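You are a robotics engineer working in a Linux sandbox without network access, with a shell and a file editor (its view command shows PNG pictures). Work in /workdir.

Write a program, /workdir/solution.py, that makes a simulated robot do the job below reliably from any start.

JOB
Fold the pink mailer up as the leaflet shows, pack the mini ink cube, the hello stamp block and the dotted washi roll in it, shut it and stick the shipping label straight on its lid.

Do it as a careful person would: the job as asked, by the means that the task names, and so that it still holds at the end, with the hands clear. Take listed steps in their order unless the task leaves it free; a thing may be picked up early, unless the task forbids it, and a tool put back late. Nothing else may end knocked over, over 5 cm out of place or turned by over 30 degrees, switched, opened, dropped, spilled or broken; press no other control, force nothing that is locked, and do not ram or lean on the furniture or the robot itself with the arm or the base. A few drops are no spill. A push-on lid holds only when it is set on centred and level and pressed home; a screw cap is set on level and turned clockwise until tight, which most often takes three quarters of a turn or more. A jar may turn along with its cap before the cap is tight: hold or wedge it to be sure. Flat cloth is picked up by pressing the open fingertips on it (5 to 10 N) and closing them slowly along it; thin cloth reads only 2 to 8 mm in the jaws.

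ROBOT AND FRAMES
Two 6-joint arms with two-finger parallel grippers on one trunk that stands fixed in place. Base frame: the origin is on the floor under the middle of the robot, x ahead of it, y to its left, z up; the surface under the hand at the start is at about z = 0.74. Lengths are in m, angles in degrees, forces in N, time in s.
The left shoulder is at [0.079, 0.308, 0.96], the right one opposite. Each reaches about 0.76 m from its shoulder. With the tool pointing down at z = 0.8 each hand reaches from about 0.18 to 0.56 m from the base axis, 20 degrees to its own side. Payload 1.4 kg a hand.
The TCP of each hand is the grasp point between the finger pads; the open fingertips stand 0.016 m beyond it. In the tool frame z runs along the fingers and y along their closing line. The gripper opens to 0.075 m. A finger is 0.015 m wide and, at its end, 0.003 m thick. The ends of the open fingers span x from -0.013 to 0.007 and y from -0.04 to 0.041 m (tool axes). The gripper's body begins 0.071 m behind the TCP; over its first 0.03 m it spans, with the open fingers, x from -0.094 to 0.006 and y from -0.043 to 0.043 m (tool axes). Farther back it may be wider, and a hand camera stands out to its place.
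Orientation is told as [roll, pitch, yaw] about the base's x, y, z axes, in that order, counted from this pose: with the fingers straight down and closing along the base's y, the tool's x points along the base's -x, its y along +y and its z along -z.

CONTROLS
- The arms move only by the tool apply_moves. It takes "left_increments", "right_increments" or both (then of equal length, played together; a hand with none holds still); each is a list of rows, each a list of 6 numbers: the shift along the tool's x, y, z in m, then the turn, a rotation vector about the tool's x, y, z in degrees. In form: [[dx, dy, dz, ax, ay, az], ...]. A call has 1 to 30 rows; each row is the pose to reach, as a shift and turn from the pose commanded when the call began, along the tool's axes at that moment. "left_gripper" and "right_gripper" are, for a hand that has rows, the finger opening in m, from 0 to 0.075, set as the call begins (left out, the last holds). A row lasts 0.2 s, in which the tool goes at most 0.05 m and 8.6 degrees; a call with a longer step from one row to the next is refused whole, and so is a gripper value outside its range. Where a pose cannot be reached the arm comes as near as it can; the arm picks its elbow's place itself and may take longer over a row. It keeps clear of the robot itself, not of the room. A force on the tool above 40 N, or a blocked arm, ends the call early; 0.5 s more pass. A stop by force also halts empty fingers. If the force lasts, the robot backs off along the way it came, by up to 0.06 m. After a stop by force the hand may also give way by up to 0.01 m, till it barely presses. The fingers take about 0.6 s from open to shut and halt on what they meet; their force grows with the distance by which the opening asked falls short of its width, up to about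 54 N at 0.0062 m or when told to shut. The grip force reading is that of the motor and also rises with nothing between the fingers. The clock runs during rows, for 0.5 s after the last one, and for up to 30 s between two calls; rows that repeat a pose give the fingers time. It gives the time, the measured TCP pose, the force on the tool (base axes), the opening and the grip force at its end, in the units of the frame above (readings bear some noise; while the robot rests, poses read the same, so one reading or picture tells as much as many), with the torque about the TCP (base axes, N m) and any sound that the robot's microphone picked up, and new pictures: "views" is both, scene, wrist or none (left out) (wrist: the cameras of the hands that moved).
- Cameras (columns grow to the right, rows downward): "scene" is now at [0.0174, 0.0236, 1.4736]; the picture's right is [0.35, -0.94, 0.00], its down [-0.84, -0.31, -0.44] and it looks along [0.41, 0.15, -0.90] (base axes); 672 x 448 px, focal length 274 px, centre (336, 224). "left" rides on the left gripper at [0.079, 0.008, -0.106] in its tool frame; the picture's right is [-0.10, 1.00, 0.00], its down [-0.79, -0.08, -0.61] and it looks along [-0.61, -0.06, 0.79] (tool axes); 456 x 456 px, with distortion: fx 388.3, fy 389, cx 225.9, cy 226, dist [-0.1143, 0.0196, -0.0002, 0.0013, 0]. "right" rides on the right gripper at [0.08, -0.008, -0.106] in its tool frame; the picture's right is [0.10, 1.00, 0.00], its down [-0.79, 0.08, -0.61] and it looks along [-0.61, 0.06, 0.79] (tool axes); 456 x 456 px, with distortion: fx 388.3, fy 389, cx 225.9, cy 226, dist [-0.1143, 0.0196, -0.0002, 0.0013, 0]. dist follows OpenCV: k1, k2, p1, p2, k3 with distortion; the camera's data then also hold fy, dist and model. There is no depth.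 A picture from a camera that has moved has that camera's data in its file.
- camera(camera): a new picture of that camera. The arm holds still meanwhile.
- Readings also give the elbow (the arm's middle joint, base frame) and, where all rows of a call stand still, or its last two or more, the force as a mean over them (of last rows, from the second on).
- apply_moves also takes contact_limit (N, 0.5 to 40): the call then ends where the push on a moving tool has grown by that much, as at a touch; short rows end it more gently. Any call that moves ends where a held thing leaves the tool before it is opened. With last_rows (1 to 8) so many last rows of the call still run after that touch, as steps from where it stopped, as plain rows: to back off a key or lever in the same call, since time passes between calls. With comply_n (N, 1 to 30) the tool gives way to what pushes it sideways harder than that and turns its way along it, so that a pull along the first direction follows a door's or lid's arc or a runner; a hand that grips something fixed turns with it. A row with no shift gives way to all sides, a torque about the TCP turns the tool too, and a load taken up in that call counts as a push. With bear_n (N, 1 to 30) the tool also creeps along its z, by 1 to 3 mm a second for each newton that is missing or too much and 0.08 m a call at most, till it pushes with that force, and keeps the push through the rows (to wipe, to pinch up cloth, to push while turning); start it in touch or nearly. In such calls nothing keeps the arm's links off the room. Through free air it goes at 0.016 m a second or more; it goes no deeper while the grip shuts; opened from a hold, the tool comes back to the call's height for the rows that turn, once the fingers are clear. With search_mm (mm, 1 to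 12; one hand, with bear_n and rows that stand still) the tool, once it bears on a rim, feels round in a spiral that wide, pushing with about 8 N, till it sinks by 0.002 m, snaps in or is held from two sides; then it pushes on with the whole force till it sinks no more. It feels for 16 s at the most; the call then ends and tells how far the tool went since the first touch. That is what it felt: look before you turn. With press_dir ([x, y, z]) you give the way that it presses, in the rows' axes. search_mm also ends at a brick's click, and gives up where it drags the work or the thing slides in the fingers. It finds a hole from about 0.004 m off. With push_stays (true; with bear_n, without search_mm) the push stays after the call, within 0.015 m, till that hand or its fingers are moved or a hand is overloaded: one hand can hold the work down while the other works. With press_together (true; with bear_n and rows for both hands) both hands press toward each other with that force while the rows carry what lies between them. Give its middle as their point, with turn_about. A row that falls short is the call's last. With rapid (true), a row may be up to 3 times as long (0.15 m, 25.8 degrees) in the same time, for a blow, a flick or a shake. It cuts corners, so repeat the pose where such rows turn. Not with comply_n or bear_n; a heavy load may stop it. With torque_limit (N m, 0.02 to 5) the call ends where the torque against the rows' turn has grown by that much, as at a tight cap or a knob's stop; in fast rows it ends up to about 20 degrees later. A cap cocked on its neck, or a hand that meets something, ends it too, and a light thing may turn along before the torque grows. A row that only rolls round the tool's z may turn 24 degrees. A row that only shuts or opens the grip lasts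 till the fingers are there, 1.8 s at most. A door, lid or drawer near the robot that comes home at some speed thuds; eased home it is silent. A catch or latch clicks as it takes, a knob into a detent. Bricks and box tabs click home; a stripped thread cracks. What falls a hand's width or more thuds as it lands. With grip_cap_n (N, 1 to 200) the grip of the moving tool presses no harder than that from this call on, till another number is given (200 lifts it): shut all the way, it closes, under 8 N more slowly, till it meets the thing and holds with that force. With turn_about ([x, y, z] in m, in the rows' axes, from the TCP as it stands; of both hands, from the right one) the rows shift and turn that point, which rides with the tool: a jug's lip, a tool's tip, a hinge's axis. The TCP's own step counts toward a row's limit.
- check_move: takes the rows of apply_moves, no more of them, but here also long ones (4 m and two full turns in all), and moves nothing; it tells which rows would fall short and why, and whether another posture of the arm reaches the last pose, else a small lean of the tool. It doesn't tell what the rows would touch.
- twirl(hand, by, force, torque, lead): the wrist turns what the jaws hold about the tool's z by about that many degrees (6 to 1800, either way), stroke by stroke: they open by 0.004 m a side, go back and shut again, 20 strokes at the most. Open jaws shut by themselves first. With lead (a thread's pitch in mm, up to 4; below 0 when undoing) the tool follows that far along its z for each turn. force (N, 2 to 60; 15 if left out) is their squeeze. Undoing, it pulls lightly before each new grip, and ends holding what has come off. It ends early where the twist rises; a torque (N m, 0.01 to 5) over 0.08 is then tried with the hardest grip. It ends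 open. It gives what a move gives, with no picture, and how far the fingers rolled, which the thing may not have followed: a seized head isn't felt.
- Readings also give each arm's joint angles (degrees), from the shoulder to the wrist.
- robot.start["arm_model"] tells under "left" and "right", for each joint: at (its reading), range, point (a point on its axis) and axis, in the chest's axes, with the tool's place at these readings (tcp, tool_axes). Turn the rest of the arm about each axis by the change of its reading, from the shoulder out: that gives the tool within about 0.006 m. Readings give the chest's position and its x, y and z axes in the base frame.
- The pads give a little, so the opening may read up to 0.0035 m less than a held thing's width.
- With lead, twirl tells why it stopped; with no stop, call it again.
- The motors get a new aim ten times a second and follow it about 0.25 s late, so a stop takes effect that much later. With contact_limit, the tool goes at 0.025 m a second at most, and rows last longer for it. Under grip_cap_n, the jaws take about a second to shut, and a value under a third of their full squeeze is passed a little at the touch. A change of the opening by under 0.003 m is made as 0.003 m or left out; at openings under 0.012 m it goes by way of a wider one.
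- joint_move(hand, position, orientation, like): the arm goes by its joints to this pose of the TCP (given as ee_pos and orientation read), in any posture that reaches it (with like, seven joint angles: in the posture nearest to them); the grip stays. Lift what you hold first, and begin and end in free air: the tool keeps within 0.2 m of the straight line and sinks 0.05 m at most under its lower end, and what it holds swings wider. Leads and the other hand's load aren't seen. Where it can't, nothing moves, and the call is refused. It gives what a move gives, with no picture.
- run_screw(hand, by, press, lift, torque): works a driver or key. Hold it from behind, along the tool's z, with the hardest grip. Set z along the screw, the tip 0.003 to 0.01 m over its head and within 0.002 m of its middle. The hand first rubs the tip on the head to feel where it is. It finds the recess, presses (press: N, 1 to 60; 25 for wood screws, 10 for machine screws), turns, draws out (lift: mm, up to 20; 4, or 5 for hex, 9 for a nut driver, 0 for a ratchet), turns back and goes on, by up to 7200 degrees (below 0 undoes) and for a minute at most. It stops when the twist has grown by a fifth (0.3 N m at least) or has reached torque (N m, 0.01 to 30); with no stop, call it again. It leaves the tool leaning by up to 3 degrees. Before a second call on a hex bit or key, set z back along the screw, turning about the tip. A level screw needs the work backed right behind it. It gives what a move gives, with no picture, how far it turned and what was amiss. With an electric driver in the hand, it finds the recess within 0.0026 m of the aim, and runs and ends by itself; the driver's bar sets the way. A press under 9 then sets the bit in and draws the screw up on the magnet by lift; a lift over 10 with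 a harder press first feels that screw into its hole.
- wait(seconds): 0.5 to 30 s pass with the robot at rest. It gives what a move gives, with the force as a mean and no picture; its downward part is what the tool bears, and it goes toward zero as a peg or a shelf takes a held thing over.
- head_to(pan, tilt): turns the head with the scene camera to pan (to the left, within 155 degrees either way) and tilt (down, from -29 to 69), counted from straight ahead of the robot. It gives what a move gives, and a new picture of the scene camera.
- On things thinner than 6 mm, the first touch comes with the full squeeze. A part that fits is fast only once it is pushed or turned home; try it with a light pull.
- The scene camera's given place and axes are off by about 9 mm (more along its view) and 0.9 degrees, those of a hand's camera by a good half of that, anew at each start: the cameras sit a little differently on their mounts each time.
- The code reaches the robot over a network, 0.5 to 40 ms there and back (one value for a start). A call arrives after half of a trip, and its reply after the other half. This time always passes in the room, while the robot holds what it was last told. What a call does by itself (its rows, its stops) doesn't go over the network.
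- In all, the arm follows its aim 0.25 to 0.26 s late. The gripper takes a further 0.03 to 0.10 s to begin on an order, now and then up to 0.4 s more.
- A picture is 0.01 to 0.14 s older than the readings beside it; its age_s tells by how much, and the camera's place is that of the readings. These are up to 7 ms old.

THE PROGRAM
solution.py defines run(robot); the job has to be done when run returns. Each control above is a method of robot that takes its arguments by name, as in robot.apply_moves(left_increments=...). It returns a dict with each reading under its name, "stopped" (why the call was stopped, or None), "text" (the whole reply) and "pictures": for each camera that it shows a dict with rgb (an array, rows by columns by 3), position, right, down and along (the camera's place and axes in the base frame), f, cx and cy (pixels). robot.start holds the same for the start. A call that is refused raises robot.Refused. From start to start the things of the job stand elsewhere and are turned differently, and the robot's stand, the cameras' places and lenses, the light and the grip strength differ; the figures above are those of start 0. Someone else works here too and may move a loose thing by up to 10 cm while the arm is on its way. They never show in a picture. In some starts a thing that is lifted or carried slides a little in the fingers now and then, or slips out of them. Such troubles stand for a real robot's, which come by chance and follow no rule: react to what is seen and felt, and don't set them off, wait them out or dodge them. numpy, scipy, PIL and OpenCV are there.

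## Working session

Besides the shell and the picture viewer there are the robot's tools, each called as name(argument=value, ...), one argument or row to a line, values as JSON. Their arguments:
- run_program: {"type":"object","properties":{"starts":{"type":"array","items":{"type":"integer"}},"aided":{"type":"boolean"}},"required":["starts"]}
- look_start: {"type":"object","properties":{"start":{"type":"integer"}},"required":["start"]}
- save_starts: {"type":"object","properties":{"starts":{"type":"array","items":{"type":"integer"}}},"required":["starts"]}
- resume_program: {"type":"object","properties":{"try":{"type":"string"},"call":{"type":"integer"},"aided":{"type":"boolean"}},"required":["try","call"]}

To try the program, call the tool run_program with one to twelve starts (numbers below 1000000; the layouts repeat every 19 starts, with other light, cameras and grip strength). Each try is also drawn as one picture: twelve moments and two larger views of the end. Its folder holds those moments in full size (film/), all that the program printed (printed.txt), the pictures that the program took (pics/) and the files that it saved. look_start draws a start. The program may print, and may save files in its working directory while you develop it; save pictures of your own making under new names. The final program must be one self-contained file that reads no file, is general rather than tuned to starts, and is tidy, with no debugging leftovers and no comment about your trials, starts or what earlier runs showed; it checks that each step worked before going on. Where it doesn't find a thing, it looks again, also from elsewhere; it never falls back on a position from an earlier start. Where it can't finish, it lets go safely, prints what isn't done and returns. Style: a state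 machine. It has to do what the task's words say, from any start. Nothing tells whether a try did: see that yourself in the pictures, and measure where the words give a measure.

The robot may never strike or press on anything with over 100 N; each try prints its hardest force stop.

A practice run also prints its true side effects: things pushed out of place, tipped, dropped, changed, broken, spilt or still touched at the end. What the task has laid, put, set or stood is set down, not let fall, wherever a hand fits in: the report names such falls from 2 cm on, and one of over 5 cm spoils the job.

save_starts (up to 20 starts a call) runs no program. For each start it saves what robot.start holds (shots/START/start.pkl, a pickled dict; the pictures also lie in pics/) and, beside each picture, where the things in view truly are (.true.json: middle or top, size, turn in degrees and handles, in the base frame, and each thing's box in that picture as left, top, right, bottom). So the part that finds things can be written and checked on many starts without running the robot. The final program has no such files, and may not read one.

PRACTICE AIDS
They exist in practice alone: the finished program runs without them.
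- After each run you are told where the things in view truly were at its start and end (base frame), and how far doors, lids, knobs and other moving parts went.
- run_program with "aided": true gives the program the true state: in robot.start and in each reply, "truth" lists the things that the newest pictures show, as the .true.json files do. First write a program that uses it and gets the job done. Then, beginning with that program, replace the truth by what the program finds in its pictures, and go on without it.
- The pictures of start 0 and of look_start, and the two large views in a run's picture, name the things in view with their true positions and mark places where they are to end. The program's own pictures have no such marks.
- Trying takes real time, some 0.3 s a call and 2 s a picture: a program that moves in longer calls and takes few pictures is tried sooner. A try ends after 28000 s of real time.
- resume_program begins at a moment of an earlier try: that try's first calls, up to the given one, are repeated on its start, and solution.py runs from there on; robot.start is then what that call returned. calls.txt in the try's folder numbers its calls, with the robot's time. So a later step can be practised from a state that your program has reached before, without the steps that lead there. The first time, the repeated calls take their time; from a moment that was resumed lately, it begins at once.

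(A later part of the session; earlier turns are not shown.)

```bash
cd /workdir && dev/py - <<'E'
from ed import *
sub('''        hand.go(at_side_flap(on_side_flap(89, top, inner, reach), tilt, gap), push=(0, *push), gap=gap, grip_cap_n=35)
        require(hand.miss()[2] < 11, "the inner wall does not go down")
''','''        pose, lag = at_side_flap(on_side_flap(89, top, inner, reach), tilt, gap), 3 + inner / 18
        for _ in range(3):
            hand.go(pose, push=(0, *push), gap=gap, grip_cap_n=35)
            if hand.miss()[2] < lag:
                break
            hand.go(pose, push=(0, push[0] + 2.5, push[1]))  # frees the outer pad, which clings to the wall
        require(hand.miss()[2] < lag + 7, "the inner wall does not go down")
''')
sub("hand.stroke([pose(x, y, 6), pose(x, y, 0), pose(x, y, 0), pose(x, y, 0), pose(x, y, 0), pose(x, y, 6)],\n                        np.outer((0, -1, -7, -7, 0, 0), EZ))","hand.stroke([pose(x, y, up) for up in (8, 0, 0, 0, 0, 11)], np.outer((0, -1, -7, -7, 0, 0), EZ))")
E
G='look|!!|==' dev/lg 79.104 290 347 | sed -E 's/(front|back|lid|flap|l[a-z]+|r[otiw])=[^ ]+ //g' | cut -c1-150; echo; G='look|!!|==|bend_back|lift_lid' dev/lg 79.100 310 345 | cut -c1-130|tail -12;  G='look|!!|==|bend_back|lift_lid' dev/lg 79.97 230 280 | cut -c1-130 | grep -v 'look [lr]s'
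```

```text
== 290 other_ears right f0 t=407.6
[295] look ls box [357.    9.   -1.9] T356,10,-2 agr 0.91 82/324 rt=1~
[304] look rs box [360.6  10.6  -2.2] T359,12,-2 agr 0.93 40/288 rf
[311] look lrs box [360.8  10.7  -2.4] T359,12,-2 agr 0.97 40/71/294 rt=1~2(-
[315] look rs box [360.7  10.6  -2.6] T359,12,-2 agr 0.97 75/228 rt=1~2
[322] look lrs box [360.6  10.2  -2.3] T359,12,-2 agr 0.94 38/131/220 rt=1~
!! other_ears: an ear does not stay in
== 322 other_ears right f1 t=471.2
[331] look ls box [359.6   9.9  -1.8] T359,11,-2 agr 0.98 41/258 ri=1
[340] look rs box [361.7  10.8  -1.8] T361,12,-2 agr 0.98 132/234 rfe=77~
[347] look lrs box [362.2  11.   -2. ] T361,12,-2 agr 0.95 42/132/220 r
== 347 side_wall right f0 t=504.3

[318] look rs box [356.8 -26.3  -1.2] T363,-27,-2 agr 0.80 58/247 front=35(38) back=30~4(30) flap=-1~3 lt=1~2(0) lfe=91~6 lbe=1~2 
[328] look ls box [357.  -26.2  -1.2] T363,-27,-2 z1 t0 agr 0.83 0/246 front=35(38) back=29~3(28) flap=-1~3(1) lt=1~2 lfe=91~7 lbe
[329] lift_lid l[220 48 56] e[3.5 8.4 -0.6] F[1 -2 -1] g0.0 back:25 ro:4 rt:1 rbe:1 :T363,-28,-2 z8 t4
[331] lift_lid l[-62 37 122] e[-1.4 -3.3 1.2] F[-0 1 0] g0.0 back:131 lid:8 ro:0 rbe:-1 :T363,-27,-1 z1 t0
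[332] bend_back_wall_over l[31 36 47] e[1.4 -3.6 12.2] F[0 -2 -4] g0.0 back:120 lid:2 lbe:0 :T363,-27,-1
[333] bend_back_wall_over l[39 42 18] e[18.2 1.9 -6.4] F[-5 2 -5] g0.0 front:39 back:137 lbe:-3 rbe:-3 :T362,-27,-1
[335] bend_back_wall_over l[62 39 48] e[4.3 -0.2 -0.2] F[-1 -0 0] g0.0 front:37 back:86 lid:1 lo:0 lbe:-1 rbe:-1 :T362,-27,-1 z1 t
[336] bend_back_wall_over l[76 40 48] e[1.9 0.7 0.2] F[-0 -1 -0] g0.0 back:80
[337] bend_back_wall_over l[73 150 42] e[-1.3 1.2 -5.9] F[-0 0 1] g0.0 back:77 li:0
[340] look lrs box [355.8 -25.7  -1.1] T362,-27,-1 z1 t0 agr 0.87 57/34/281 front=36(37) back=79(77) lid=1~2 flap=-1~3 lo=-1(0) lt
!! stand_back: the back wall does not stand
== 340 END stand_back t=448.1
[233] lift_lid l[220 48 52] e[1.9 6.7 0.8] F[1 -2 -1] g0.0 ro:2 :T360,89,1 z4 t2
[235] lift_lid l[-61 37 123] e[-0.8 -2.9 1.9] F[-0 1 -0] g0.0 back:131 lid:8 :T360,89,1 z1 t0
[236] bend_back_wall_over l[31 39 46] e[1.8 -1.1 10.9] F[-0 -2 -4] g0.0 back:123 lid:2 ro:0
[237] bend_back_wall_over l[40 44 19] e[19.6 4 -5.5] F[-5 1 -5] g0.0 front:41 back:136 lbe:-2 :T360,89,1
[239] bend_back_wall_over l[59 40 49] e[0.7 0.7 1.2] F[-0 -1 -1] g0.0 front:39 back:91 lbe:-1 :T360,89,1 z1 t0
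[240] bend_back_wall_over l[73 41 49] e[-0.9 1.8 1 ] F[0 -1 -1] g0.0 back:82 lid:1 rbe:-1
[241] bend_back_wall_over l[74 150 48] e[0.2 0.9 -0.2] F[-0 -1 -0] g0.0 back:79 lt:0 li:0 ro:0
[244] look lrs box [356.   90.1   1.2] T360,89,1 z1 t0 agr 0.81 97/13/275 front=37(39) back=77(79) lid=3 lt=1~2(0) lfe=90~6 lbe=-4
!! stand_back: the back wall does not stand
== 244 stand_back left f1 t=340.9
[264] lift_lid l[121 40 153] e[-0 1.2 -4.2] F[-0 0 1] g0.0 back:80
[265] lift_lid l[-61 37 122] e[-1 -3.1 1 ] F[-0 1 0] g0.0 back:132 lid:4
[266] bend_back_wall_over l[29 39 45] e[-0 -1.1 10.1] F[0 -2 -4] g0.0 front:41 back:125 lid:2 :T360,89,1
[267] bend_back_wall_over l[18 39 34] e[-2.2 -0.8 10 ] F[-1 -2 -13] g0.0 front:40 back:142 lbe:-8
[269] bend_back_wall_over l[59 40 48] e[0.8 1.2 -0.5] F[-0 -1 -0] g0.0 front:39 back:91 lid:1 lo:0 lbe:-11 :T360,89,1 z1 t0
[270] bend_back_wall_over l[74 39 47] e[0.1 0.1 -0.9] F[-0 -0 0] g0.0 back:87 rbe:-11
[271] bend_back_wall_over l[75 149 48] e[0.4 -0.4 -0.6] F[-0 -0 0] g0.0 back:88
[274] look lrs box [356.   90.3   1.3] T360,89,1 z1 t0 agr 0.81 73/19/279 front=37(39) back=85(88) lid=3 flap=1~2 lt=1~2(0) lfe=87
== 274 first_back_ear left f0 t=386.2
```

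```bash
cd /workdir && dev/py - <<'E'
from ed import *
sub('''    hand.go(near_crease(135))
    hand.go(near_crease(top), speed=20, push=(-0.4 * force * sin(top), 0, force * cos(top)))
''','''    hand.go(near_crease(135))
    hand.stroke(map(near_crease, (135, 142, top, top)), [(-2.2, 0, 0), (-3.3, 0, -2), *[force * vec(-0.5, 0, -0.65)] * 2], 20)
''')
sub("tuck_back_ear(self.worker, 150 + 4 * self.failures)","tuck_back_ear(self.worker, 147 + 3 * self.failures)")
E
for s in 97 101 103 104; do awk '/== .*other_ears/{p=1} /== .*side_wall right/{p=0} p' runs/079_start$s/log.txt | grep 'look lrs' | grep -oE '^\[[0-9]+\]|r[fb]e=[^ ]+' | tr '\n' ' '; echo; done; cat dev/fa.py; dev/py dev/mont.py 3 1 runs/079_start104/o0322?.jpg
```

```text
[388] rfe=2~2 rbe=86~3(93) [399] rfe=88~3(91) rbe=86~5 
[320] rfe=-1~2 rbe=94~3(93) [331] rfe=88~3(92) rbe=94~5 
[385] rfe=2~2 rbe=89~3(93) [396] rfe=94~3(90) rbe=88~5 
[311] rfe=-1 rbe=88~3(94) [322] rfe=76~3(91) rbe=89~4(94) [347] rfe=92~3(95) rbe=90~4(94) 
"""fa.py RUN CALL crease guess"""
import sys,pickle,time
from mv import *
for spec in sys.argv[1:]:
    r,n,c,g=spec.split(':'); d=pickle.load(open(rundir(r)+'/u%04d.pkl'%int(n),'rb')); tr=unplain(d['tr']); V=unplain(d['views']); c=[x for x in CREASES if abbr(x)==c][0]
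    for v in V: tr.aim(v)
    tr.expect(c,float(g),6); t=time.time(); tr.find_angle(V,c); a=tr.angles[c]; t=time.time()-t; tr.update(V)
    print(spec,'found',a,'then %.0f'%tr.angles[c],'%.1fs'%t, (100*tr.dbg[::3]).astype(int) if hasattr(tr,'dbg') else '')
(456, 1368, 3)
```

View /workdir/tmp/m.png

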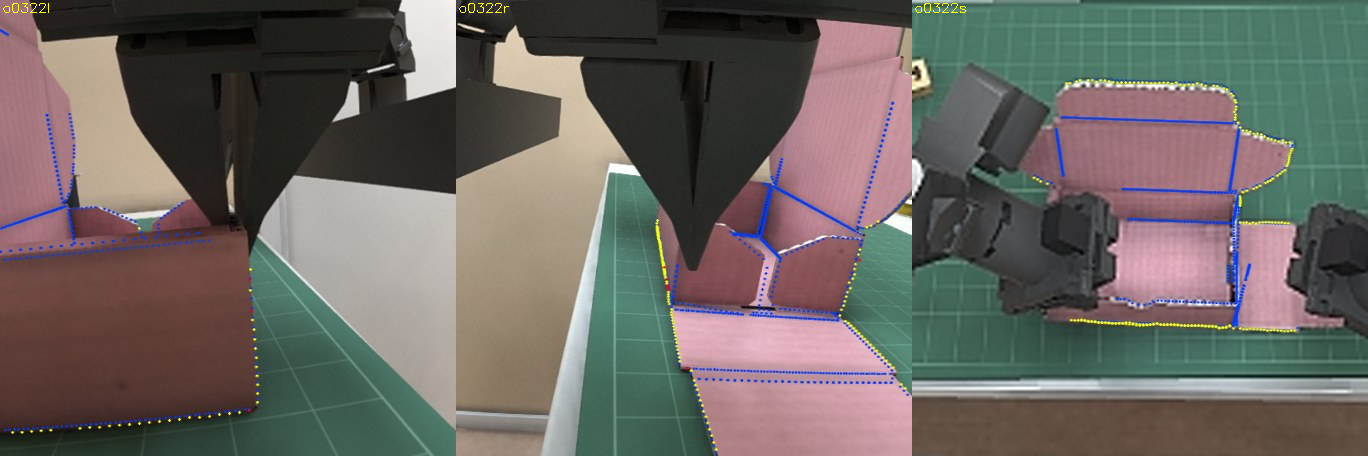

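```bash
cd /workdir && dev/py - <<'E'
from ed import *
sub('''        if self.worker.angle("back ear") < 78:''','''        if self.worker.angle("back ear") < TUCKED:''')
sub('''        if self.worker.angle("front ear") < 78:''','''        if self.worker.angle("front ear") < TUCKED:''')
sub('''self.worker.angle("front ear")) >= 78,''','''self.worker.angle("front ear")) >= TUCKED,''')
sub('''require(self.worker.angle("back ear") > 78,''','''require(self.worker.angle("back ear") >= TUCKED,''')
sub('''INSIDE = ("ear"''','''TUCKED = 62.0  # the least angle at which an ear counts as folded in
INSIDE = ("ear"''')
E
dev/lg 79.98 94 175 | grep -E 'look|!!|==|pry|swing|lift_lid|drag' | cut -c1-150 | head -50
```

```text
[94] look s box [277.6  63.    0.5] T285,64,0 agr 0.96 271 front=0~2(2) back=0(2) lo=0(1) lfe=-0~2(1) lbe=0~2(1) lw=0~2(1)
== 94 raise_lid left f0 t=141.3
[97] look rs box [277.1  62.9   0.6] T285,64,0 agr 0.93 136/176 front=1(0) lo=1(1) lbe=1 lw=1
[106] look ls box [277.4  62.8   0.5] T285,64,0 agr 0.96 28/158 front=1(0) lo=1 lbe=1 lw=1(1)
[107] pry_lid l[217 46 5] e[-2.4 1.5 -1.4] F[0 0 -0] g60.1 
[108] pry_lid l[217 44 5] e[-2.8 3.1 -1 ] F[1 -1 -3] g60.1 
[109] pry_lid l[217 35 5] e[-2.8 -2.7 -0.5] F[0 -5 -3] g60.5 flap:0 :T286,63,0
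[110] pry_lid l[163 36 127] e[-1.6 -2.2 -1.6] F[-1 -5 1] g60.5 back:41 lid:11
[112] pry_lid l[210 49 61] e[-0.3 0.8 -0.5] F[-0 -0 0] g60.1 back:15 lid:0
[113] pry_lid l[208 58 99] e[-1.6 0.3 -2.6] F[-0 -0 1] g60.1 
[116] look lrs box [278.3  62.6   0. ] T286,63,0 agr 0.60 1/67/161 front=1(0) back=11~2(15) lbe=1 lw=1(1)
[116] look lrs box [278.   62.7   0. ] T286,63,0 agr 0.60 1/67/161 front=1(0) back=11~2(15) lbe=1 lw=1(1)
!! raise_lid: the mailer does not look as expected
== 116 raise_lid left f1 t=168.7
[124] look rs box [277.8  62.5   0. ] T286,63,0 agr 0.87 118/147 front=1(0) back=16(15) lo=1 lfe=1~2 lbe=1 lw=1(1)
[134] look ls box [277.9  62.4   0.1] T286,63,0 agr 0.87 0/180 front=1(0) back=16~2(15) lo=1 lfe=1~2 lbe=1 lw=1(1)
[135] lift_lid l[223 53 16] e[-1.4 -0.1 -0.4] F[0 0 0] g0.0 
[136] lift_lid l[96 38 162] e[-0 0.2 -3.2] F[-1 0 1] g0.0 back:72 lid:10 flap:2 :T287,63,-1
[137] swing_lid l[229 52 77] e[16.8 12.4 7.4] F[-1 -3 -1] g0.0 back:33 lid:2
[138] swing_lid l[212 91 77] e[-0.1 1.5 -2.1] F[-0 -0 0] g0.0 back:31 flap:1
[141] look lrs box [278.8  62.2  -0.4] T287,63,-1 agr 0.77 0/52/187 back=30~2(31) flap=-0~2(1) lfe=1~2 lbe=1~2 lw=1(1)
== 141 square_up left f0 t=195.9
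[150] look ls box [278.7  62.   -0.4] T287,63,-1 agr 0.87 17/190 back=31~2(31) lid=0(1) lfe=0~2(1) lbe=1~2(1) lw=1(1)
[151] drag l[-1 51 8] e[-1.4 0.2 -0.7] F[0 0 1] g60.1 
[155] drag l[-1 53 5] e[-0.7 2 0.2] F[0 -0 -2] g60.1 
[156] drag l[0 40 4] e[0.2 5.9 -0.1] F[-0 -2 -2] g60.1 lo:0 :T287,59,1
[157] drag l[40 48 4] e[-4.8 -0.4 -0.1] F[0 0 0] g60.1 back:29 lid:0 :T312,67,-9
[159] look ls box [304.3  65.7  -8.4] T312,67,-9 agr 0.94 15/256 back=31~4(29) lfe=1~2(1) lbe=1~2(1) lw=1(1)
[160] drag l[20 49 4] e[-3.8 0.7 -0.1] F[0 -0 -0] g60.1 :T328,67,-2 z1 t0
[162] look ls box [ 396.3   80.8 -149. ] T328,67,-2 z1 t0 agr 0.16 0/118 back=31~2(29) lfe=1~2(1) lbe=1~2(1) lw=1(1)
!! square_up: the mailer does not look as expected
== 162 square_up left f1 t=225.6
[172] look ls box [318.9  68.1  -1.1] T327,68,-1 agr 0.84 14/247 back=29~3(29) lfe=0~2(1) lbe=1~2(1) lw=1~2(1)
[175] look ls box [319.3  68.2  -1.3] T327,68,-1 agr 0.85 13/251 back=28~2(29) lfe=0~2(1) lbe=1~2(1) lw=1~2(1)
```

```bash
cd /workdir && dev/lg 79.100 88 215 | grep -E 'look|!!|==' | cut -c1-72 | head -40; dev/lg 79.98 287 300 | cut -c1-130| tail -7; dev/lg 79.103 181 200 | cut -c1-130 | head -12
```

```text
== 88 make_room left f0 t=128.7
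== 88 square_up left f0 t=128.7
[95] look rs box [282.4 -30.4   0.4] T287,-31,0 agr 0.88 15/221 
[104] look rs box [284.7 -29.7   1.1] T289,-30,1 agr 0.95 20/232 
[107] look rs box [288.6 -30.3   2.4] T293,-31,2 agr 0.92 9/264 
[110] look rs box [291.1 -31.3   3.1] T296,-32,3 agr 0.95 16/271 
[113] look rs box [293.5 -32.5   3.6] T299,-33,3 agr 0.98 33/296 
[118] look s box [295.7 -33.2   4. ] T301,-34,4 agr 0.97 361 
[123] look rs box [295.5 -33.1   4. ] T301,-34,4 agr 0.90 19/269 
[132] look rs box [304.  -33.4   6.5] T309,-34,6 agr 0.98 10/293 
[135] look rs box [304.8 -33.    6.8] T310,-34,7 agr 0.97 0/293 
[138] look rs box [305.7 -33.    7. ] T311,-34,7 agr 0.97 10/293 
[141] look rs box [305.9 -32.9   7.1] T311,-34,7 agr 0.96 10/296 flap=-1
[146] look s box [306.5 -33.1   7.3] T312,-34,7 agr 0.97 356 front=-0(2)
[151] look rs box [306.4 -32.9   7.3] T312,-34,7 agr 0.89 16/281 flap=-1
[158] look rs box [307.7 -29.8   7.2] T313,-31,7 agr 0.97 6/287 flap=-1~
[161] look rs box [307.8 -29.9   7.2] T313,-31,7 agr 0.97 1/287 flap=-1~
[164] look rs box [308.  -29.9   7.3] T313,-31,7 agr 0.97 2/288 lid=-1(0
[167] look rs box [308.4 -29.8   7.4] T314,-31,7 agr 0.97 10/289 lid=-1(
[172] look s box [308.9 -30.1   7.7] T314,-31,7 agr 0.97 354 front=-0(2)
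[177] look rs box [308.9 -30.    7.7] T314,-31,7 agr 0.89 14/282 lid=-1 
[186] look rs box [310.7 -28.2   8.1] T316,-29,8 agr 0.97 17/285 lid=-1(
[189] look rs box [319.8 -25.2   4.2] T325,-26,4 z1 t0 agr 0.97 11/282 l
[192] look rs box [326.  -24.9   0.3] T331,-26,0 agr 0.97 11/281 flap=-1
[196] look s box [328.7 -25.8  -0.9] T334,-27,-1 z1 t0 agr 0.97 346 flap
!! square_up: the mailer does not come to lie square
== 196 square_up left f1 t=251.6
== 198 raise_lid left f0 t=253.2
[202] look rs box [328.7 -25.8  -1. ] T334,-27,-1 z1 t0 agr 0.92 124/254
[212] look ls box [328.6 -25.9  -1. ] T334,-27,-1 agr 0.97 24/233 flap=-
[291] look ls box [348.3  65.7   0.9] T356,66,1 agr 0.88 127/197 front=35(38) back=85(86) lid=2 lo=-1(-0) lt=1~2(0) lfe=78~4(90) l
[292] press_on l[-12 106 13] e[-2.6 0.3 -1.6] F[-0 0 1] g39.9 
[296] press_on l[-16 107 6] e[-7.2 1.4 -0.7] F[1 -1 -4] g39.9 
[297] press_on l[-21 108 1] e[-11.5 2.7 -5.5] F[1 0 -24] g39.9 
!! stand_front: the fingers do not stay on the side wall
== 297 END stand_front t=416.0
[298] end  front:39 back:86 lt:0 li:0 lfe:90 lbe:91 lw:1 ro:0 ri:0 rfe:1 rbe:-9 :T356,66,1 teal:448,404,9,-136 tan:343,413,9,-12
[181] look s box [356.2  -9.   -0.4] T358,-12,-1 agr 0.89 294 front=-1(2) back=31~3(31) lfe=1~2(1) lbe=1~2(1) rfe=1~2(0)
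== 181 stand_ear left f0 t=247.6
[182] travel r[2 -37 218] e[1.7 0.3 -1.9] F[-0 -1 1] g56.1 front:0 back:29
[183] travel r[-2 -38 27] e[-2.5 -0.5 -1.4] F[0 -0 1] g56.1 
[185] look rs box [355.9  -8.9  -0.4] T358,-12,-1 agr 0.85 99/235 back=31~4(29) lfe=1 lbe=1~2 rfe=1~2(0)
[186] press_on r[-3 -39 13] e[-3.2 -2.1 -0.8] F[1 0 -0] g56.1 
[190] press_on r[-5 -42 5] e[-5.4 -4.9 -0.7] F[1 2 -4] g55.9 
[191] press_on r[-9 -44 1] e[-9 -7.2 -5.2] F[1 1 -24] g55.9 
!! stand_ear: the fingers do not stay on the floor
== 191 stand_ear left f1 t=261.0
[192] back_off l[-90 428 199] e[-0.6 -0.2 -0.6] F[0 -0 0] g75.0 
[193] let_go r[-6 -42 6] e[-6.2 -4.4 -0.6] F[1 2 -2] g55.9 
```

```bash
cd /workdir && dev/py - <<'E'
from ed import *
sub('''require(norm(hand.miss()) < 12, f"the fingers do not stay on the {part}")''','''require(norm(hand.miss() / (24, 24, 11)) < 1, f"the fingers do not stay on the {part}")''')
E
dev/lg 79.100 88 135 | grep -v look| cut -c1-130 | head -30; dev/py - <<'E'
from at import *
d=rundir('79.100')
for n,w,h,a,q,wf in moves(d):
    if n in(96,100,101,102,128,129,130,183,184):
        a=unplain(a); tr=tracker_at(d,n); B=inverse(tr.box); tq=(a.goal+a.give()-q)/JOINT_GIVE
        P=B@true_chain(h,q-JOINT_FLEX*tq,tr.errors(h),a.heading[0]).pose
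        print(n,h,P[:3,0].round(2)*10,P[:3,2]*10,*place(P,[(6,31,0),(-6,31,0),(6,-31,0),(-6,-31,0)]))
E
```

```text
[88] find teal l [479.8 229.7  -0.1] (array([486., 228.,   9.]), 0.0, 0)
== 88 make_room left f0 t=128.7
== 88 square_up left f0 t=128.7
[90] travel l[-10 435 200] e[-0.5 -0.2 -0.1] F[0 -0 0] g74.9 back:0
[92] travel r[-16 -420 200] e[0.4 -0.6 -0 ] F[-0 0 0] g75.0 
[93] travel r[-3 -52 27] e[-2.7 -0.8 -1 ] F[0 -0 1] g60.0 
[96] drag r[-3 -52 9] e[-2.7 -0.4 -0.4] F[0 -0 0] g60.0 
[100] drag r[-2 -52 5] e[-2 -0.5 0.1] F[0 0 -2] g60.0 back:0 rfe:0
[101] drag r[-3 -46 4] e[-3 -12.2 -0.2] F[-0 3 -2] g60.2 lo:0 :T287,-30,0
[102] drag r[34 -43 6] e[-9.7 -1.8 2 ] F[1 0 -2] g60.0 :T289,-30,1
[105] drag r[72 -37 6] e[-5.6 1.2 2.3] F[1 0 -1] g60.0 lid:0 :T293,-31,2
[108] drag r[98 -37 6] e[-6.5 0.7 2.2] F[1 0 -1] g60.0 :T296,-32,3
[111] drag r[125 -38 6] e[-6.6 -0.4 1.7] F[1 0 -1] g60.0 flap:0 :T299,-33,3
[114] drag r[154 -39 6] e[-2.4 -0.6 2 ] F[0 0 -1] g60.0 :T301,-34,4
[115] drag r[153 -39 30] e[-0.5 1.2 -0.9] F[0 -0 0] g60.0 
[116] travel l[3 438 200] e[-0.9 0.2 -0.4] F[0 -0 0] g74.9 
[117] travel r[-52 -414 201] e[-1.8 1 0.8] F[0 -0 -0] g75.0 back:0 lfe:0
[119] travel l[4 439 200] e[-0.8 -0 -0.5] F[0 0 0] g74.9 
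[120] travel r[-57 -414 200] e[-2.1 0.3 0.1] F[0 0 -0] g75.0 
[121] travel r[-3 -53 27] e[-2.8 -2.1 -0.9] F[0 0 0] g60.0 
[124] drag r[-2 -52 10] e[-2.2 -0.6 0.4] F[0 -0 -0] g60.0 
[128] drag r[-3 -51 5] e[-3 -0.1 0 ] F[0 -0 -1] g60.0 back:0
[129] drag r[-4 -40 2] e[-3.9 -6.3 -2.3] F[0 1 -0] g60.0 :T301,-31,3
[130] drag r[22 -43 5] e[-5.8 -3.1 1.5] F[1 1 -1] g60.0 rt:0 ri:0 :T309,-34,6
[133] drag r[28 -38 5] e[-6.8 -3 1.3] F[1 1 -1] g60.0 lid:0 :T310,-34,7
96 right [-10.   -0.1   0.1] [-0.1  1.  -9.9] [ -8.9 -20.7  11.9] [  3.1 -20.7  11.8] [ -8.6 -82.4   5.7] [  3.4 -82.4   5.6]
100 right [-10.  -0.   0.] [-0.   1.1 -9.9] [ -8.1 -20.9   8.6] [  3.9 -20.9   8.6] [ -7.9 -82.5   1.9] [  4.1 -82.5   1.9]
101 right [-10.   -0.    0.1] [ -0.1   0.6 -10. ] [ -9.1 -15.4   5.9] [  2.9 -15.4   5.7] [ -9.  -77.3   2.2] [  3.  -77.2   2. ]
102 right [-10.    0.    0.4] [-0.4  1.1 -9.9] [ 27.9 -11.7   9.5] [ 39.9 -11.8   9. ] [ 27.4 -73.4   2.9] [ 39.4 -73.4   2.5]
128 right [-10.   -0.    0.1] [-0.1  1.  -9.9] [ -9.1 -20.5   8.4] [  2.9 -20.4   8.3] [ -9.  -82.2   2. ] [  3.  -82.1   1.9]
129 right [-10.   -0.    0.1] [ -0.1   0.8 -10. ] [-9.9 -9.6  4.4] [ 2.1 -9.5  4.2] [ -9.9 -71.4  -0.6] [  2.1 -71.3  -0.7]
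130 right [-10.    0.7   0.2] [ -0.1   0.9 -10. ] [ 18.4 -11.7   8.4] [ 30.4 -12.5   8.2] [ 13.8 -73.2   2.7] [ 25.8 -74.1   2.5]
183 right [-10.   -0.1   0.1] [ -0.1   0.9 -10. ] [-9.4 -4.6  5.9] [ 2.6 -4.5  5.9] [ -9.1 -66.3   0.3] [  2.9 -66.3   0.2]
184 right [-9.9  1.3  0.1] [ 0.1  1.  -9.9] [  8.6 -12.3   7.5] [ 20.5 -13.9   7.4] [  0.4 -73.4   1.1] [ 12.3 -75.    1. ]
```

```bash
cd /workdir && dev/py - <<'E'
from ed import *
sub('''    body.move(hand, tracker.box @ hook(64, 1), speed=10, push=0.7 * inward - EZ)
    aim = end = path[reached - 1]
    body.move(hand, *(stop @ hook() for stop in path[:reached]), speed=45)
    tracker.put_box(*plan_of(end), 20, 15)
    for _ in range(4):
        room.look([hand])
        lag = plan_of(end) - plan_of(tracker.box)
        lag[2] = wrap(lag[2])
        if not 1 < norm(lag / (4, 4, 1.5)) < 18:
            break
        aim = blend(tracker.box, end, 0.9) @ inverse(tracker.box) @ aim
        body.move(hand, aim @ hook(), speed=25)
''','''    body.move(hand, tracker.box @ hook(64, 1), speed=10, push=0.7 * inward - EZ)
    body.move(hand, *(tracker.box @ shifted(hook(73), x * EX) for x in (6, -6, 0)), speed=20, push=-2 * EZ)
    aim = end = path[reached - 1]
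    body.move(hand, *(stop @ hook() for stop in path[:reached]), speed=45, push=-2 * EZ)
    for _ in range(4):
        tracker.put_box(*plan_of(end), 20, 15)
        room.look([hand])
        lost = apart(body.pose(hand), tracker.box @ hook())[0] > 18
        if lost or norm(vec(*apart(end, tracker.box)) / (4, 1.5)) < 1:
            break
        aim = blend(tracker.box, end, 0.9) @ inverse(tracker.box) @ aim
        body.move(hand, aim @ hook(), speed=25, push=-2 * EZ)
''')
sub('''        for lost in (False, True):
            tracker.state, tracker.cover = state.copy(), cover.copy()
            if lost:
                tracker.aim(views[-1])
                tracker.find_box(views[-1], plan_of(tracker.box), 130, 180 if tracker.angles["back"] < 45 else 60)
            for crease in bent or {}:
                tracker.find_angle(views, crease)
            if lost or tracker.misfit(views[-1]) < 0.08:
                tracker.update(views)
                if tracker.agreement() > 0.6:
''','''        for reach, twist in ((0, 0), (30, 20), (130, 60), (130, 180)):
            tracker.state, tracker.cover = state.copy(), cover.copy()
            if reach:
                tracker.aim(views[-1])
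                tracker.find_box(views[-1], plan_of(tracker.box), reach, twist)
            for crease in bent or {}:
                tracker.find_angle(views, crease)
            if reach or tracker.misfit(views[-1]) < 0.08:
                tracker.update(views)
                if tracker.agreement() > 0.55:
''')
E
dev/lg 79.103 0 700 | awk '/== .* tuck_flap/{p=1} /== .*take_label/{p=0} p' | grep -v 'travel\|let_go' | sed -E 's/ (l[otifbw]e?|r[otifbw]e?)=[^ ]+//g; s/ (teal|tan|purple):[^ ]+//g' | cut -c1-160; dev/lg 79.101 0 700 | awk '/== .* tuck_flap/{p=1} /== .*take_label/{p=0} p' | grep 'steer\|look lrs' | sed -E 's/ (l[otifbw]e?|r[otifbw]e?)=[^ ]+//g; s/ (teal|tan|purple):[^ ]+//g' | cut -c1-160
```

```text
== 600 tuck_flap left f0 t=855.6
[603] look ls box [366.2  -8.4   1.3] T370,-12,0 z1 t0 agr 0.89 54/195 front=89(89) back=89(89) lid=-2 flap=4~2(1) r
[604] fold_tuck_flap l[50 42 171] e[-1.7 0.2 -1.9] F[0 1 1] g39.9 lid:-2 :T370,-12,0
[608] pinch l[50 43 171] e[-1.8 0.6 -1.4] F[0 0 0] g2.3 lid:2 flap:2
[609] fold_tuck_flap l[57 42 156] e[-2.8 -0.2 -1.1] F[3 -1 -1] g2.3 back:87 lid:-8 flap:78
[611] fold_tuck_flap l[54 43 166] e[-0.6 0.5 -1.8] F[-0 -0 0] g2.3 back:88 lid:-4 flap:43
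[612] fold_tuck_flap l[54 42 166] e[-0.9 -0 -1.6] F[-0 -0 0] g36.3 back:89 lid:-1
[613] fold_tuck_flap l[56 96 168] e[1.2 -0.6 -0.2] F[-1 1 1] g36.3
[616] look lrs box [366.7  -8.2   0.1] T370,-12,0 z1 t0 agr 0.91 33/27/270 front=89(89) back=89(89) lid=-2 flap=48~3(43)
== 616 shut left f0 t=882.9
[624] look rs box [366.4  -8.6  -0.2] T370,-12,0 agr 0.91 71/363 front=89(89) back=89(89) lid=-1(-1) flap=48~4(43) r
[625] press_on r[9 -79 64] e[-0.9 -0.5 -0.5] F[0 0 -0] g0.0 
[629] press_on r[8 -81 56] e[-1.8 -1.6 -0.2] F[0 1 -3] g0.0 rfe:90
[630] press_on r[8 -81 56] e[-1.8 -1.6 -0.4] F[0 3 -12] g0.0 rfe:89
[634] look ls box [366.   -8.2  -0.3] T370,-12,0 agr 0.91 91/321 front=89(89) back=89(89) lid=-1(-1) flap=49~5(43)
[635] steer_lid l[52 -3 195] e[-1.5 1.8 -1.5] F[0 -0 0] g36.3 rbe:90
[639] steer_lid l[-39 -3 65] e[-7 2.6 -2.9] F[8 -2 -5] g36.5 front:91 back:91 lid:82 flap:73 :T370,-11,0
[640] steer_lid l[-44 -0 63] e[-8.2 5.1 -8.1] F[0 0 -1] g36.3 flap:47
[641] steer_lid l[-44 -0 62] e[-1 5.2 -6.5] F[-1 1 -0] g52.5 lid:80
[642] steer_lid l[-46 0 55] e[-1.2 5.5 -6 ] F[-1 0 -2] g52.5 lid:86 flap:45
[643] steer_lid l[-46 -0 53] e[-0.1 5.2 1.5] F[1 -2 -7] g52.5 flap:38
[644] steer_lid l[-45 -0 53] e[0.8 5.3 1.5] F[1 -2 -10] g52.5 back:93 flap:39 :T371,-11,0
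[645] steer_lid l[-46 -0 53] e[0.1 5 1.1] F[1 -2 -16] g52.5 
[647] steer_lid l[-45 2 52] e[1.1 6.8 0.5] F[1 -2 -2] g52.5 
[648] steer_lid l[-45 -4 91] e[0.9 1.2 -1 ] F[-0 0 1] g52.5 lid:67 flap:44
[653] look lrs box [366.2  -7.9  -0.1] T371,-11,0 agr 0.87 160/91/342 front=88(91) back=90(91) lid=96~3(53) flap=89(44) rt
[536] look lrs box [361.   36.1  -1.3] T353,33,-2 agr 0.79 31/14/259 front=89(90) back=90(89) lid=-2 flap=50~3(43) r
[556] steer_lid l[54 -4 194] e[-0.3 0.9 -2.4] F[-0 0 1] g36.5 front:91 rbe:90
[560] steer_lid l[-35 -4 65] e[-2.6 1 -3.4] F[3 0 -1] g36.5 front:90 back:91 lid:75 flap:102
[561] steer_lid l[-41 -3 65] e[-5.8 2.4 -6.2] F[-0 1 -1] g36.5 lid:80 flap:98
[562] steer_lid l[-45 1 62] e[-2 6.3 -7 ] F[-1 1 0] g51.5 back:89 lid:81 flap:97
[563] steer_lid l[-46 1 56] e[-1.4 5.9 -4.8] F[-1 0 -2] g51.5 lid:85 flap:94
[564] steer_lid l[-47 1 48] e[-1.1 6 -4 ] F[-0 -0 -3] g51.5 front:89 lid:92 flap:88 rbe:91
[565] steer_lid l[-46 0 48] e[-0.5 5.7 -3.9] F[-1 -0 -6] g51.5 back:91
[566] steer_lid l[-47 0 48] e[-1 5.6 -3.9] F[-0 -0 -13] g51.7
[568] steer_lid l[-46 1 47] e[-0.7 6.5 -4.6] F[-1 -0 2] g51.5 back:89
[569] steer_lid l[-45 -4 92] e[1.3 1.1 -0.2] F[-0 -0 0] g51.5 
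[574] look lrs box [360.3  37.8  -2. ] T353,33,-2 agr 0.92 196/102/305 front=88(89) back=90(91) lid=94~3(92) flap=89(88)
```

```bash
cd /workdir && cat > tmp/x1.py <<'E'
_stroke=Hand.stroke
def stroke(self,poses,pushes,*a,**k):
    poses=list(poses); pushes=list(pushes)
    for i in range(len(poses)):
        _stroke(self,poses[i:i+1],pushes[i:i+1],*a,**k)
        if i==9:
            for n in ('left','right','scene'): v=self.body.view(n); cv2.imwrite(f'x{n}.jpg',overlay(self.tracker,v))
Hand.stroke=stroke
E
dev/py dev/build.py dev from=79.103:616 until=take_label fail=1 exp=tmp/x1.py
```

```text
(no output)
```

resume_program(
  try="079_start103",
  call=616,
  aided=true,
)

```text
start 103: the program ran to its end; ended at 938 s after 53 calls; force stops 0; side effects: km box right roll is still touched; picture: runs/080_start103/film.png
truly, at the start (base frame, m): pink mailer middle [0.293, -0.016, 0.75], turned -90.0 degrees; mini ink cube middle [0.407, 0.316, 0.758], turned -170.0 degrees; pink mailer inside top [0.297, -0.016, 0.752], turned -90.0 degrees; hello stamp block middle [0.334, 0.298, 0.758], turned -136.0 degrees; dotted washi roll middle [0.516, 0.162, 0.757], turned -178.0 degrees; shipping label middle [0.383, -0.331, 0.824], turned -90.0 degrees; pink mailer right outer wall middle [0.293, -0.126, 0.75], turned to 0.0 degrees (shut 90.0, open 0.0); pink mailer left inner wall middle [0.292, 0.153, 0.75], turned to -0.0 degrees (shut 90.0, open 0.0); pink mailer right front ear middle [0.216, -0.118, 0.75], turned to -0.0 degrees (shut 90.0, open 0.0); pink mailer front wall middle [0.215, -0.016, 0.75], turned to 0.0 degrees (shut 90.0, open 0.0); pink mailer left wall top middle [0.292, 0.124, 0.75], turned to -0.0 degrees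 (shut 90.0, open 0.0); pink mailer right wall top middle [0.293, -0.156, 0.75], turned to -0.0 degrees (shut 90.0, open 0.0); pink mailer left back ear middle [0.369, 0.087, 0.75], turned to 0.0 degrees (shut 90.0, open 0.0); pink mailer left outer wall middle [0.292, 0.094, 0.75], turned to 0.0 degrees (shut 90.0, open 0.0); pink mailer right back ear middle [0.369, -0.118, 0.75], turned to 0.0 degrees (shut 90.0, open 0.0); pink mailer back wall middle [0.371, -0.016, 0.75], turned to -0.0 degrees (shut 90.0, open 0.0)
truly, at the end (base frame, m): pink mailer middle [0.37, -0.012, 0.75], turned -90.0 degrees; mini ink cube middle [0.35, 0.017, 0.761], turned 180.0 degrees; pink mailer inside top [0.374, -0.012, 0.752], turned -90.0 degrees; hello stamp block middle [0.356, -0.039, 0.761], turned -180.0 degrees; dotted washi roll middle [0.399, -0.004, 0.76], turned -174.0 degrees; shipping label middle [0.384, -0.331, 0.824], turned -90.0 degrees; pink mailer right wall top middle [0.37, -0.091, 0.804], turned to 79.7 degrees (shut 90.0, open 0.0); pink mailer right lid wing middle [0.368, -0.083, 0.818], turned to 92.6 degrees (shut 90.0, open 0.0); pink mailer right outer wall middle [0.37, -0.095, 0.777], turned to 90.5 degrees (shut 90.0, open 0.0); pink mailer right inner wall middle [0.37, -0.088, 0.779], turned to 99.4 degrees (shut 90.0, open 0.0); pink mailer right front ear middle [0.341, -0.091, 0.775], turned to 90.0 degrees (shut 90.0, open 0.0); pink mailer lid middle [0.381, -0.012, 0.833], turned to 52.9 degrees (shut 90.0, open 0.0); pink mailer back wall middle [0.421, -0.012, 0.777], turned to 90.7 degrees (shut 90.0, open 0.0); green project mat middle [0.368, -0.015, 0.744], turned -90.0 degrees; pink mailer tuck flap middle [0.318, -0.011,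 0.858], turned to 46.8 degrees (shut 90.0, open 0.0); pink mailer front wall middle [0.319, -0.011, 0.777], turned to 90.6 degrees (shut 90.0, open 0.0)
truly, parts that move: pink mailer right outer wall turns from 90 (shut) to 0 (open) degrees: 0 at the start, -0.1 to 90.5 on the way, 90.5 at the end; pink mailer left inner wall turns from 90 (shut) to 0 (open) degrees: -0 at the start, -0 to 110 on the way, 99.4 at the end; pink mailer right front ear turns from 90 (shut) to 0 (open) degrees: -0 at the start, -0 to 151.4 on the way, 90 at the end; pink mailer front wall turns from 90 (shut) to 0 (open) degrees: 0 at the start, 0 to 91.4 on the way, 90.6 at the end; pink mailer left wall top turns from 90 (shut) to 0 (open) degrees: -0 at the start, -0 to 98.8 on the way, 79.8 at the end; pink mailer right wall top turns from 90 (shut) to 0 (open) degrees: -0 at the start, -0.2 to 99.3 on the way, 79.7 at the end; pink mailer left back ear turns from 90 (shut) to 0 (open) degrees: 0 at the start, -22.9 to 151.1 on the way, 89.4 at the end; pink mailer left outer wall turns from 90 (shut) to 0 (open) degrees: 0 at the start, 0 to 90.5 on the way, 89.6 at the end
```

```bash
cd /workdir && grep steer runs/080_start103/log.txt | sed -E 's/ (teal|tan|purple|rbe|rfe|ro|lo):[^ ]+//g;s/steer_lid//' | cut -c1-120 | head -16; dev/py dev/mont.py 3 1 runs/080_start103/x*.jpg
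```

```text
[635] shut/ l[53 -3 195] e[-1.3 1.9 -1.4] F[0 -0 -0] g36.3
[639] shut/ l[50 -5 186] e[2.1 -0.2 3.7] F[0 -0 -1] g36.3 back:90 lid:1 flap:45
[640] shut/ l[42 -5 181] e[-0.1 0.5 1.4] F[0 -0 -1] g36.3 lid:5 flap:47
[641] shut/ l[33 -5 174] e[-0.4 0.3 0.2] F[0 -0 -3] g36.3 back:91 lid:8 flap:56
[642] shut/ l[27 -5 165] e[-0.8 0.8 -0.5] F[1 -0 -4] g36.3 lid:12 flap:70
[643] shut/ l[28 -4 157] e[-0.6 1.4 -0.2] F[1 -0 -5] g36.3 flap:91
[644] shut/ l[15 -5 150] e[-1.7 0.5 0.7] F[1 -0 -5] g36.3 lid:21 flap:95
[645] shut/ l[-2 -4 135] e[-5.9 1.7 -2.4] F[3 -0 -5] g36.3 lid:34 flap:94
[646] shut/ l[-19 -4 118] e[-11.7 1.3 -7.8] F[4 0 -4] g36.5 back:93 lid:48 flap:89
[647] shut/ l[-27 -4 106] e[-11.2 0.9 -6.3] F[6 -1 -5] g36.5 back:91 lid:57 flap:87
[648] shut/ l[-34 -4 88] e[-10.4 1 -9 ] F[5 0 -3] g36.5 lid:68 flap:86
[652] shut/ l[-36 -4 78] e[-9.5 0.9 -9.9] F[4 1 -1] g36.5 front:90 lid:75 flap:84
[653] shut/ l[-38 -4 72] e[-8.6 1 -6.2] F[6 -0 -3] g36.5 back:89 lid:78 flap:80
[654] shut/ l[-41 -5 63] e[-8.5 0.3 -4.9] F[7 -1 -4] g36.5 front:91 lid:81 flap:77
[655] shut/ l[-43 -2 65] e[-7.7 3.5 -6.5] F[0 0 -2] g36.3 back:91 flap:51
[656] shut/ l[-45 -1 63] e[-2.1 4.6 -6 ] F[-1 1 -1] g52.5 back:92 lid:80
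(456, 1368, 3)
```

View /workdir/tmp/m.png

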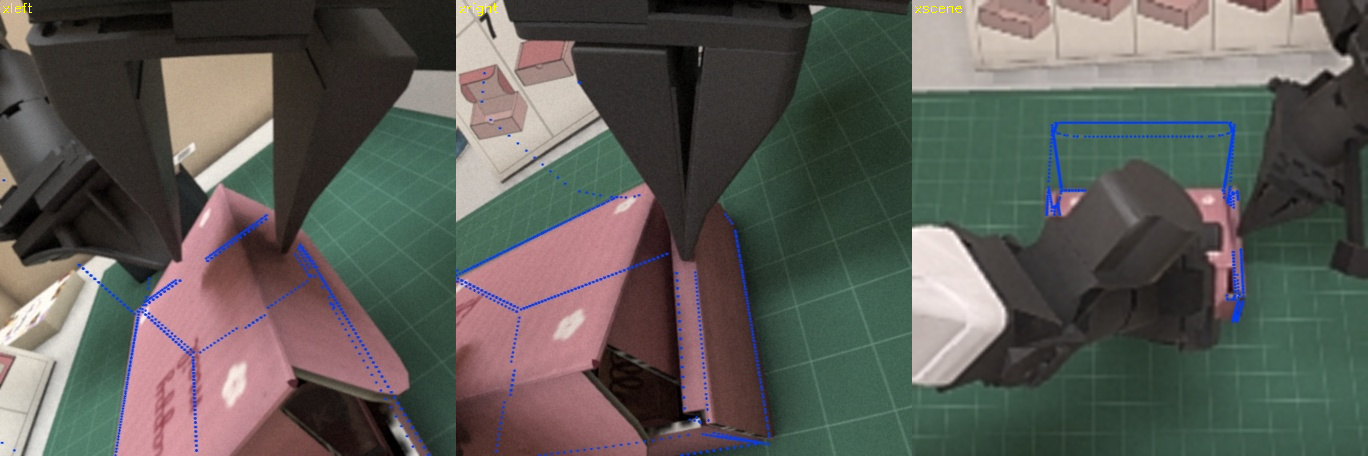

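```bash
cd /workdir && dev/py - <<'E'
from at import *
for r,n in(('79.103',653),('79.101',574)):
    d=pickle.load(open(rundir(r)+'/u%04d.pkl'%n,'rb')); tr=unplain(d['tr']); V=unplain(d['views'])
    for v in V: tr.aim(v)
    for fl in (89,45):
        tr.expect('flap',fl); tr.expect('lid',90); tr.find_angle(V,'lid'); print(r,fl,tr.angles['lid'],end='; ')
    tr.expect('lid',91); tr.expect('flap',89)
    outl=[place(p,np.insert(PANELS[nm].outline,2,1,axis=1)) for nm,p in tr.panels().items()]
    for v in V:
        un=np.minimum(tr.evidence(v),1.0-v.mask_of(outl,1))
        print('\n ',v.name,[int(100*v.read(un,card_points(folded(tr.box,{**tr.angles,'lid':a,'flap':45 if a<70 else 89}),['lid','flap'])).mean()) for a in(10,20,30,40,50,60,68,75,80,85,91)],end='')
    print()
E
dev/py dev/mont.py 3 0.8 runs/079_start103/o0653?.jpg
```

```text
79.103 89 94.0; 79.103 45 56.0; 
  left [-34, -22, -7, 2, 31, 29, 2, -25, -29, -26, -17]
  right [-29, -29, -32, -34, -34, -7, -11, -19, -20, -22, -26]
  scene [-96, -85, -32, 0, 0, 0, -4, 0, 0, 0, 0]
79.101 89 94.0; 79.101 45 94.0; 
  left [-29, -10, -7, -14, -39, -54, -51, -48, -31, -17, -2]
  right [-32, -32, -37, -40, -3, -2, -1, -2, -4, -5, -8]
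  scene [-98, -87, -44, -4, -3, -2, -6, -2, -2, -2, -1]
(365, 1095, 3)
```

View /workdir/tmp/m.png

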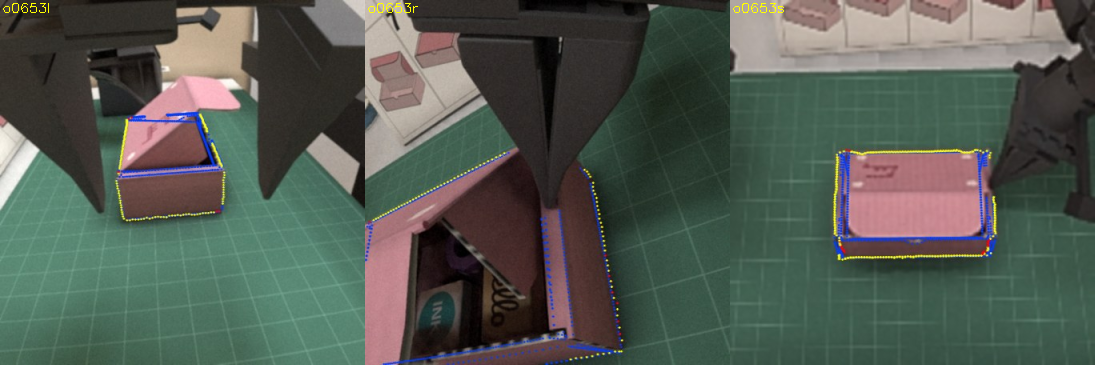

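```bash
cd /workdir && dev/py - <<'E'
from ed import *
redef("def steer_lid(",'''def on_lid(lid):
    return over_lid(on("lid", (LID_HINGE + 74, 0, 0), back=90, lid=lid), 15, 26)


def open_lid(hand):
    """Swings a half shut lid back by its tuck flap."""
    def pose(lid):
        return stance(on("flap", (FLAP_HINGE + 16, 42, 24), back=90, lid=lid, flap=45), 180, (56, 95), at=(6, 0, 0))

    angles = np.linspace(hand.tracker.angles["lid"] + 3, -22, 10)
    hand.approach(shifted(pose(angles[0]), 55 * EY))
    hand.go(*map(pose, angles), pose(0), pose(25))
    hand.by(0, 55, 0)


def steer_lid(hand):
    """Brings the lid down with the fingers apart: one tip bends the flap in behind the front wall, then the other
    bears on the lid. The flap is bent enough only while the tip keeps its distance from the lid's hinge."""
    poses, pushes, gap, hinge = [], [], 36, on("back", (LID_HINGE, 0, CARD / 2), back=90)
    for lid, flap, reach, *moments in (
            (0, 48, 34, 0, 0), (2, 55, 34, 40, 20), (5, 65, 34, 100, 60), (8, 80, 33, 130, 100), (9, 98, 31, 130, 115),
            (15, 104, 29, 160, 115), (30, 110, 27, 170, 110), (43, 114, 27, 180, 105), (53, 115, 27, 185, 105),
            (63, 115, 27, 190, 105), (74, 108, 27, 195, 95)):
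        lid = max(lid, hand.tracker.angles["lid"] + min(lid, 9))
        point, crease = (on("flap", (FLAP_HINGE + x, 0, 0), back=90, lid=lid, flap=flap) for x in (reach, 0))
        poses.append(over_lid(point, np.interp(lid, (20, 60), (22, 38)), -gap / 2))
        pushes.append(np.insert(force_for((point - hinge)[::2], (point - crease)[::2], moments), 1, 0))
    hand.approach(shifted(poses[0], vec(0, 90, 25)), gap)
    hand.go(shifted(poses[0], vec(4, 0, 14)))
    hand.settle()
    hand.stroke(poses[:5], pushes[:5], 35)
    extra = 0.0
    for pose, push in zip(poses[5:], pushes[5:]):
        inward = unit(hinge - place(pose, (6, -gap / 2, 0)))
        for _ in range(4):
            hand.stroke([pose, pose], [push + extra * inward] * 2, 35)
            short = -hand.miss() @ inward
            extra = np.clip(extra + 0.25 * short, -1, 4)
            if short < 2:
                break
        require(short < 5, "the tuck flap does not bend in")
    hand.go(on_lid(76) @ frame((0, 26 - gap / 2, 0)), push=-3 * EZ)


def press_lid(hand):
    hand.go(on_lid(76), gap=52, push=-3 * EZ)
    hand.stroke(map(on_lid, (83, 90, 90, 90, 90)), -np.outer((4, 4, 7, 10, 14), EZ), 25)
    hand.dwell(5)
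    hand.go(hand.here())
    hand.by(0, 0, 40)
''')
redef("    def shut(",'''    def shut(self):
        hand, tracker = self.worker, self.tracker
        hold_wall_top(self.helper)
        if self.angle("lid") > FLAP_INSIDE:
            hand.approach(on_lid(55), 52)
        else:
            if self.angle("lid") > 33:
                open_lid(hand)
                self.measure(lid=20)
            steer_lid(hand)
        press_lid(hand)
        hand.stand_by()
        tracker.find_angle([self.body.view(name) for name in HANDS], "lid")
        tracker.expect("flap", 89 if self.angle("lid") > FLAP_INSIDE else 48, 1)
        self.measure(lid=self.angle("lid"))
        require(self.angle("lid") > 86, "the lid does not stay shut")
        tracker.lock({"back": 91, "lid": 91, "flap": 89, "left wing": 90, "right wing": 90})
        return "take_label"
''')
sub('''INSIDE = ("ear"''','''FLAP_INSIDE = 70.0  # the lid rests beyond this angle only with its flap behind the front wall
INSIDE = ("ear"''')
E
cat > tmp/x2.py <<'E'
_shut=Job.shut
def shut(self):
    if not G.get('once'):
        G['once']=1; self.tracker.locked-={'lid','flap'}; self.tracker.expect('flap',46,1); self.measure(lid=50)
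    return _shut(self)
Job.take_label=lambda self: 'shut' if not G.get('once') else None
Job.shut=shut
E
ls runs/080_start103/c*.pkl; dev/lg 79.103 670 700 | grep -v look | cut -c1-130 | tail -12; dev/py dev/build.py dev from=80:668 fail=2 exp=tmp/x2.py
```

```text
runs/080_start103/c0616.pkl
runs/080_start103/c0668.pkl
[674] lay_label r[2 -19 117] e[-1.3 0.9 -0.9] F[1 -0 -0] g0.4 white:386,-28,99,-90 t53
[681] lay_label r[2 -20 108] e[-0.7 0.2 0.8] F[1 -0 -1] g0.4 white:389,-28,91,-90 t49
[685] lay_label r[-14 -19 74] e[5.2 0.9 8.3] F[0 -0 -2] g0.4 lid:79 :T370,-9,0 z1 t0 white:381,-28,71,-90 t9
== 685 leave_label right f0 t=968.9
[686] travel l[26 -19 78] e[0.8 1.2 0.4] F[0 -0 -0] g6.5 :T370,-9,0 white:380,-28,71,-90 t10
[689] press_on l[26 -18 65] e[1.4 2.2 0.9] F[-0 -0 -0] g0.0 
[693] press_on l[24 -20 59] e[-0.9 0.1 3.1] F[0 -0 -3] g0.0 back:92 lid:83 white:380,-28,69,-90 t5
  call 694 apply_moves {'left hand out of reach, approached as far as the arm can': 'row 1 (row 1: the arm would meet the other ar
[694] press_on l[23 -19 56] e[0 0 0] F[0 0 0] g0.0 lid:86 white:379,-28,67,-90 t3
!! leave_label: a move was cut short (out of reach)
== 694 END leave_label t=977.8
[695] end  front:91 back:92 lid:86 flap:44 ro:90 rt:80 ri:99 rw:93 :T370,-9,0 white:379,-28,67,-90 t3
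```

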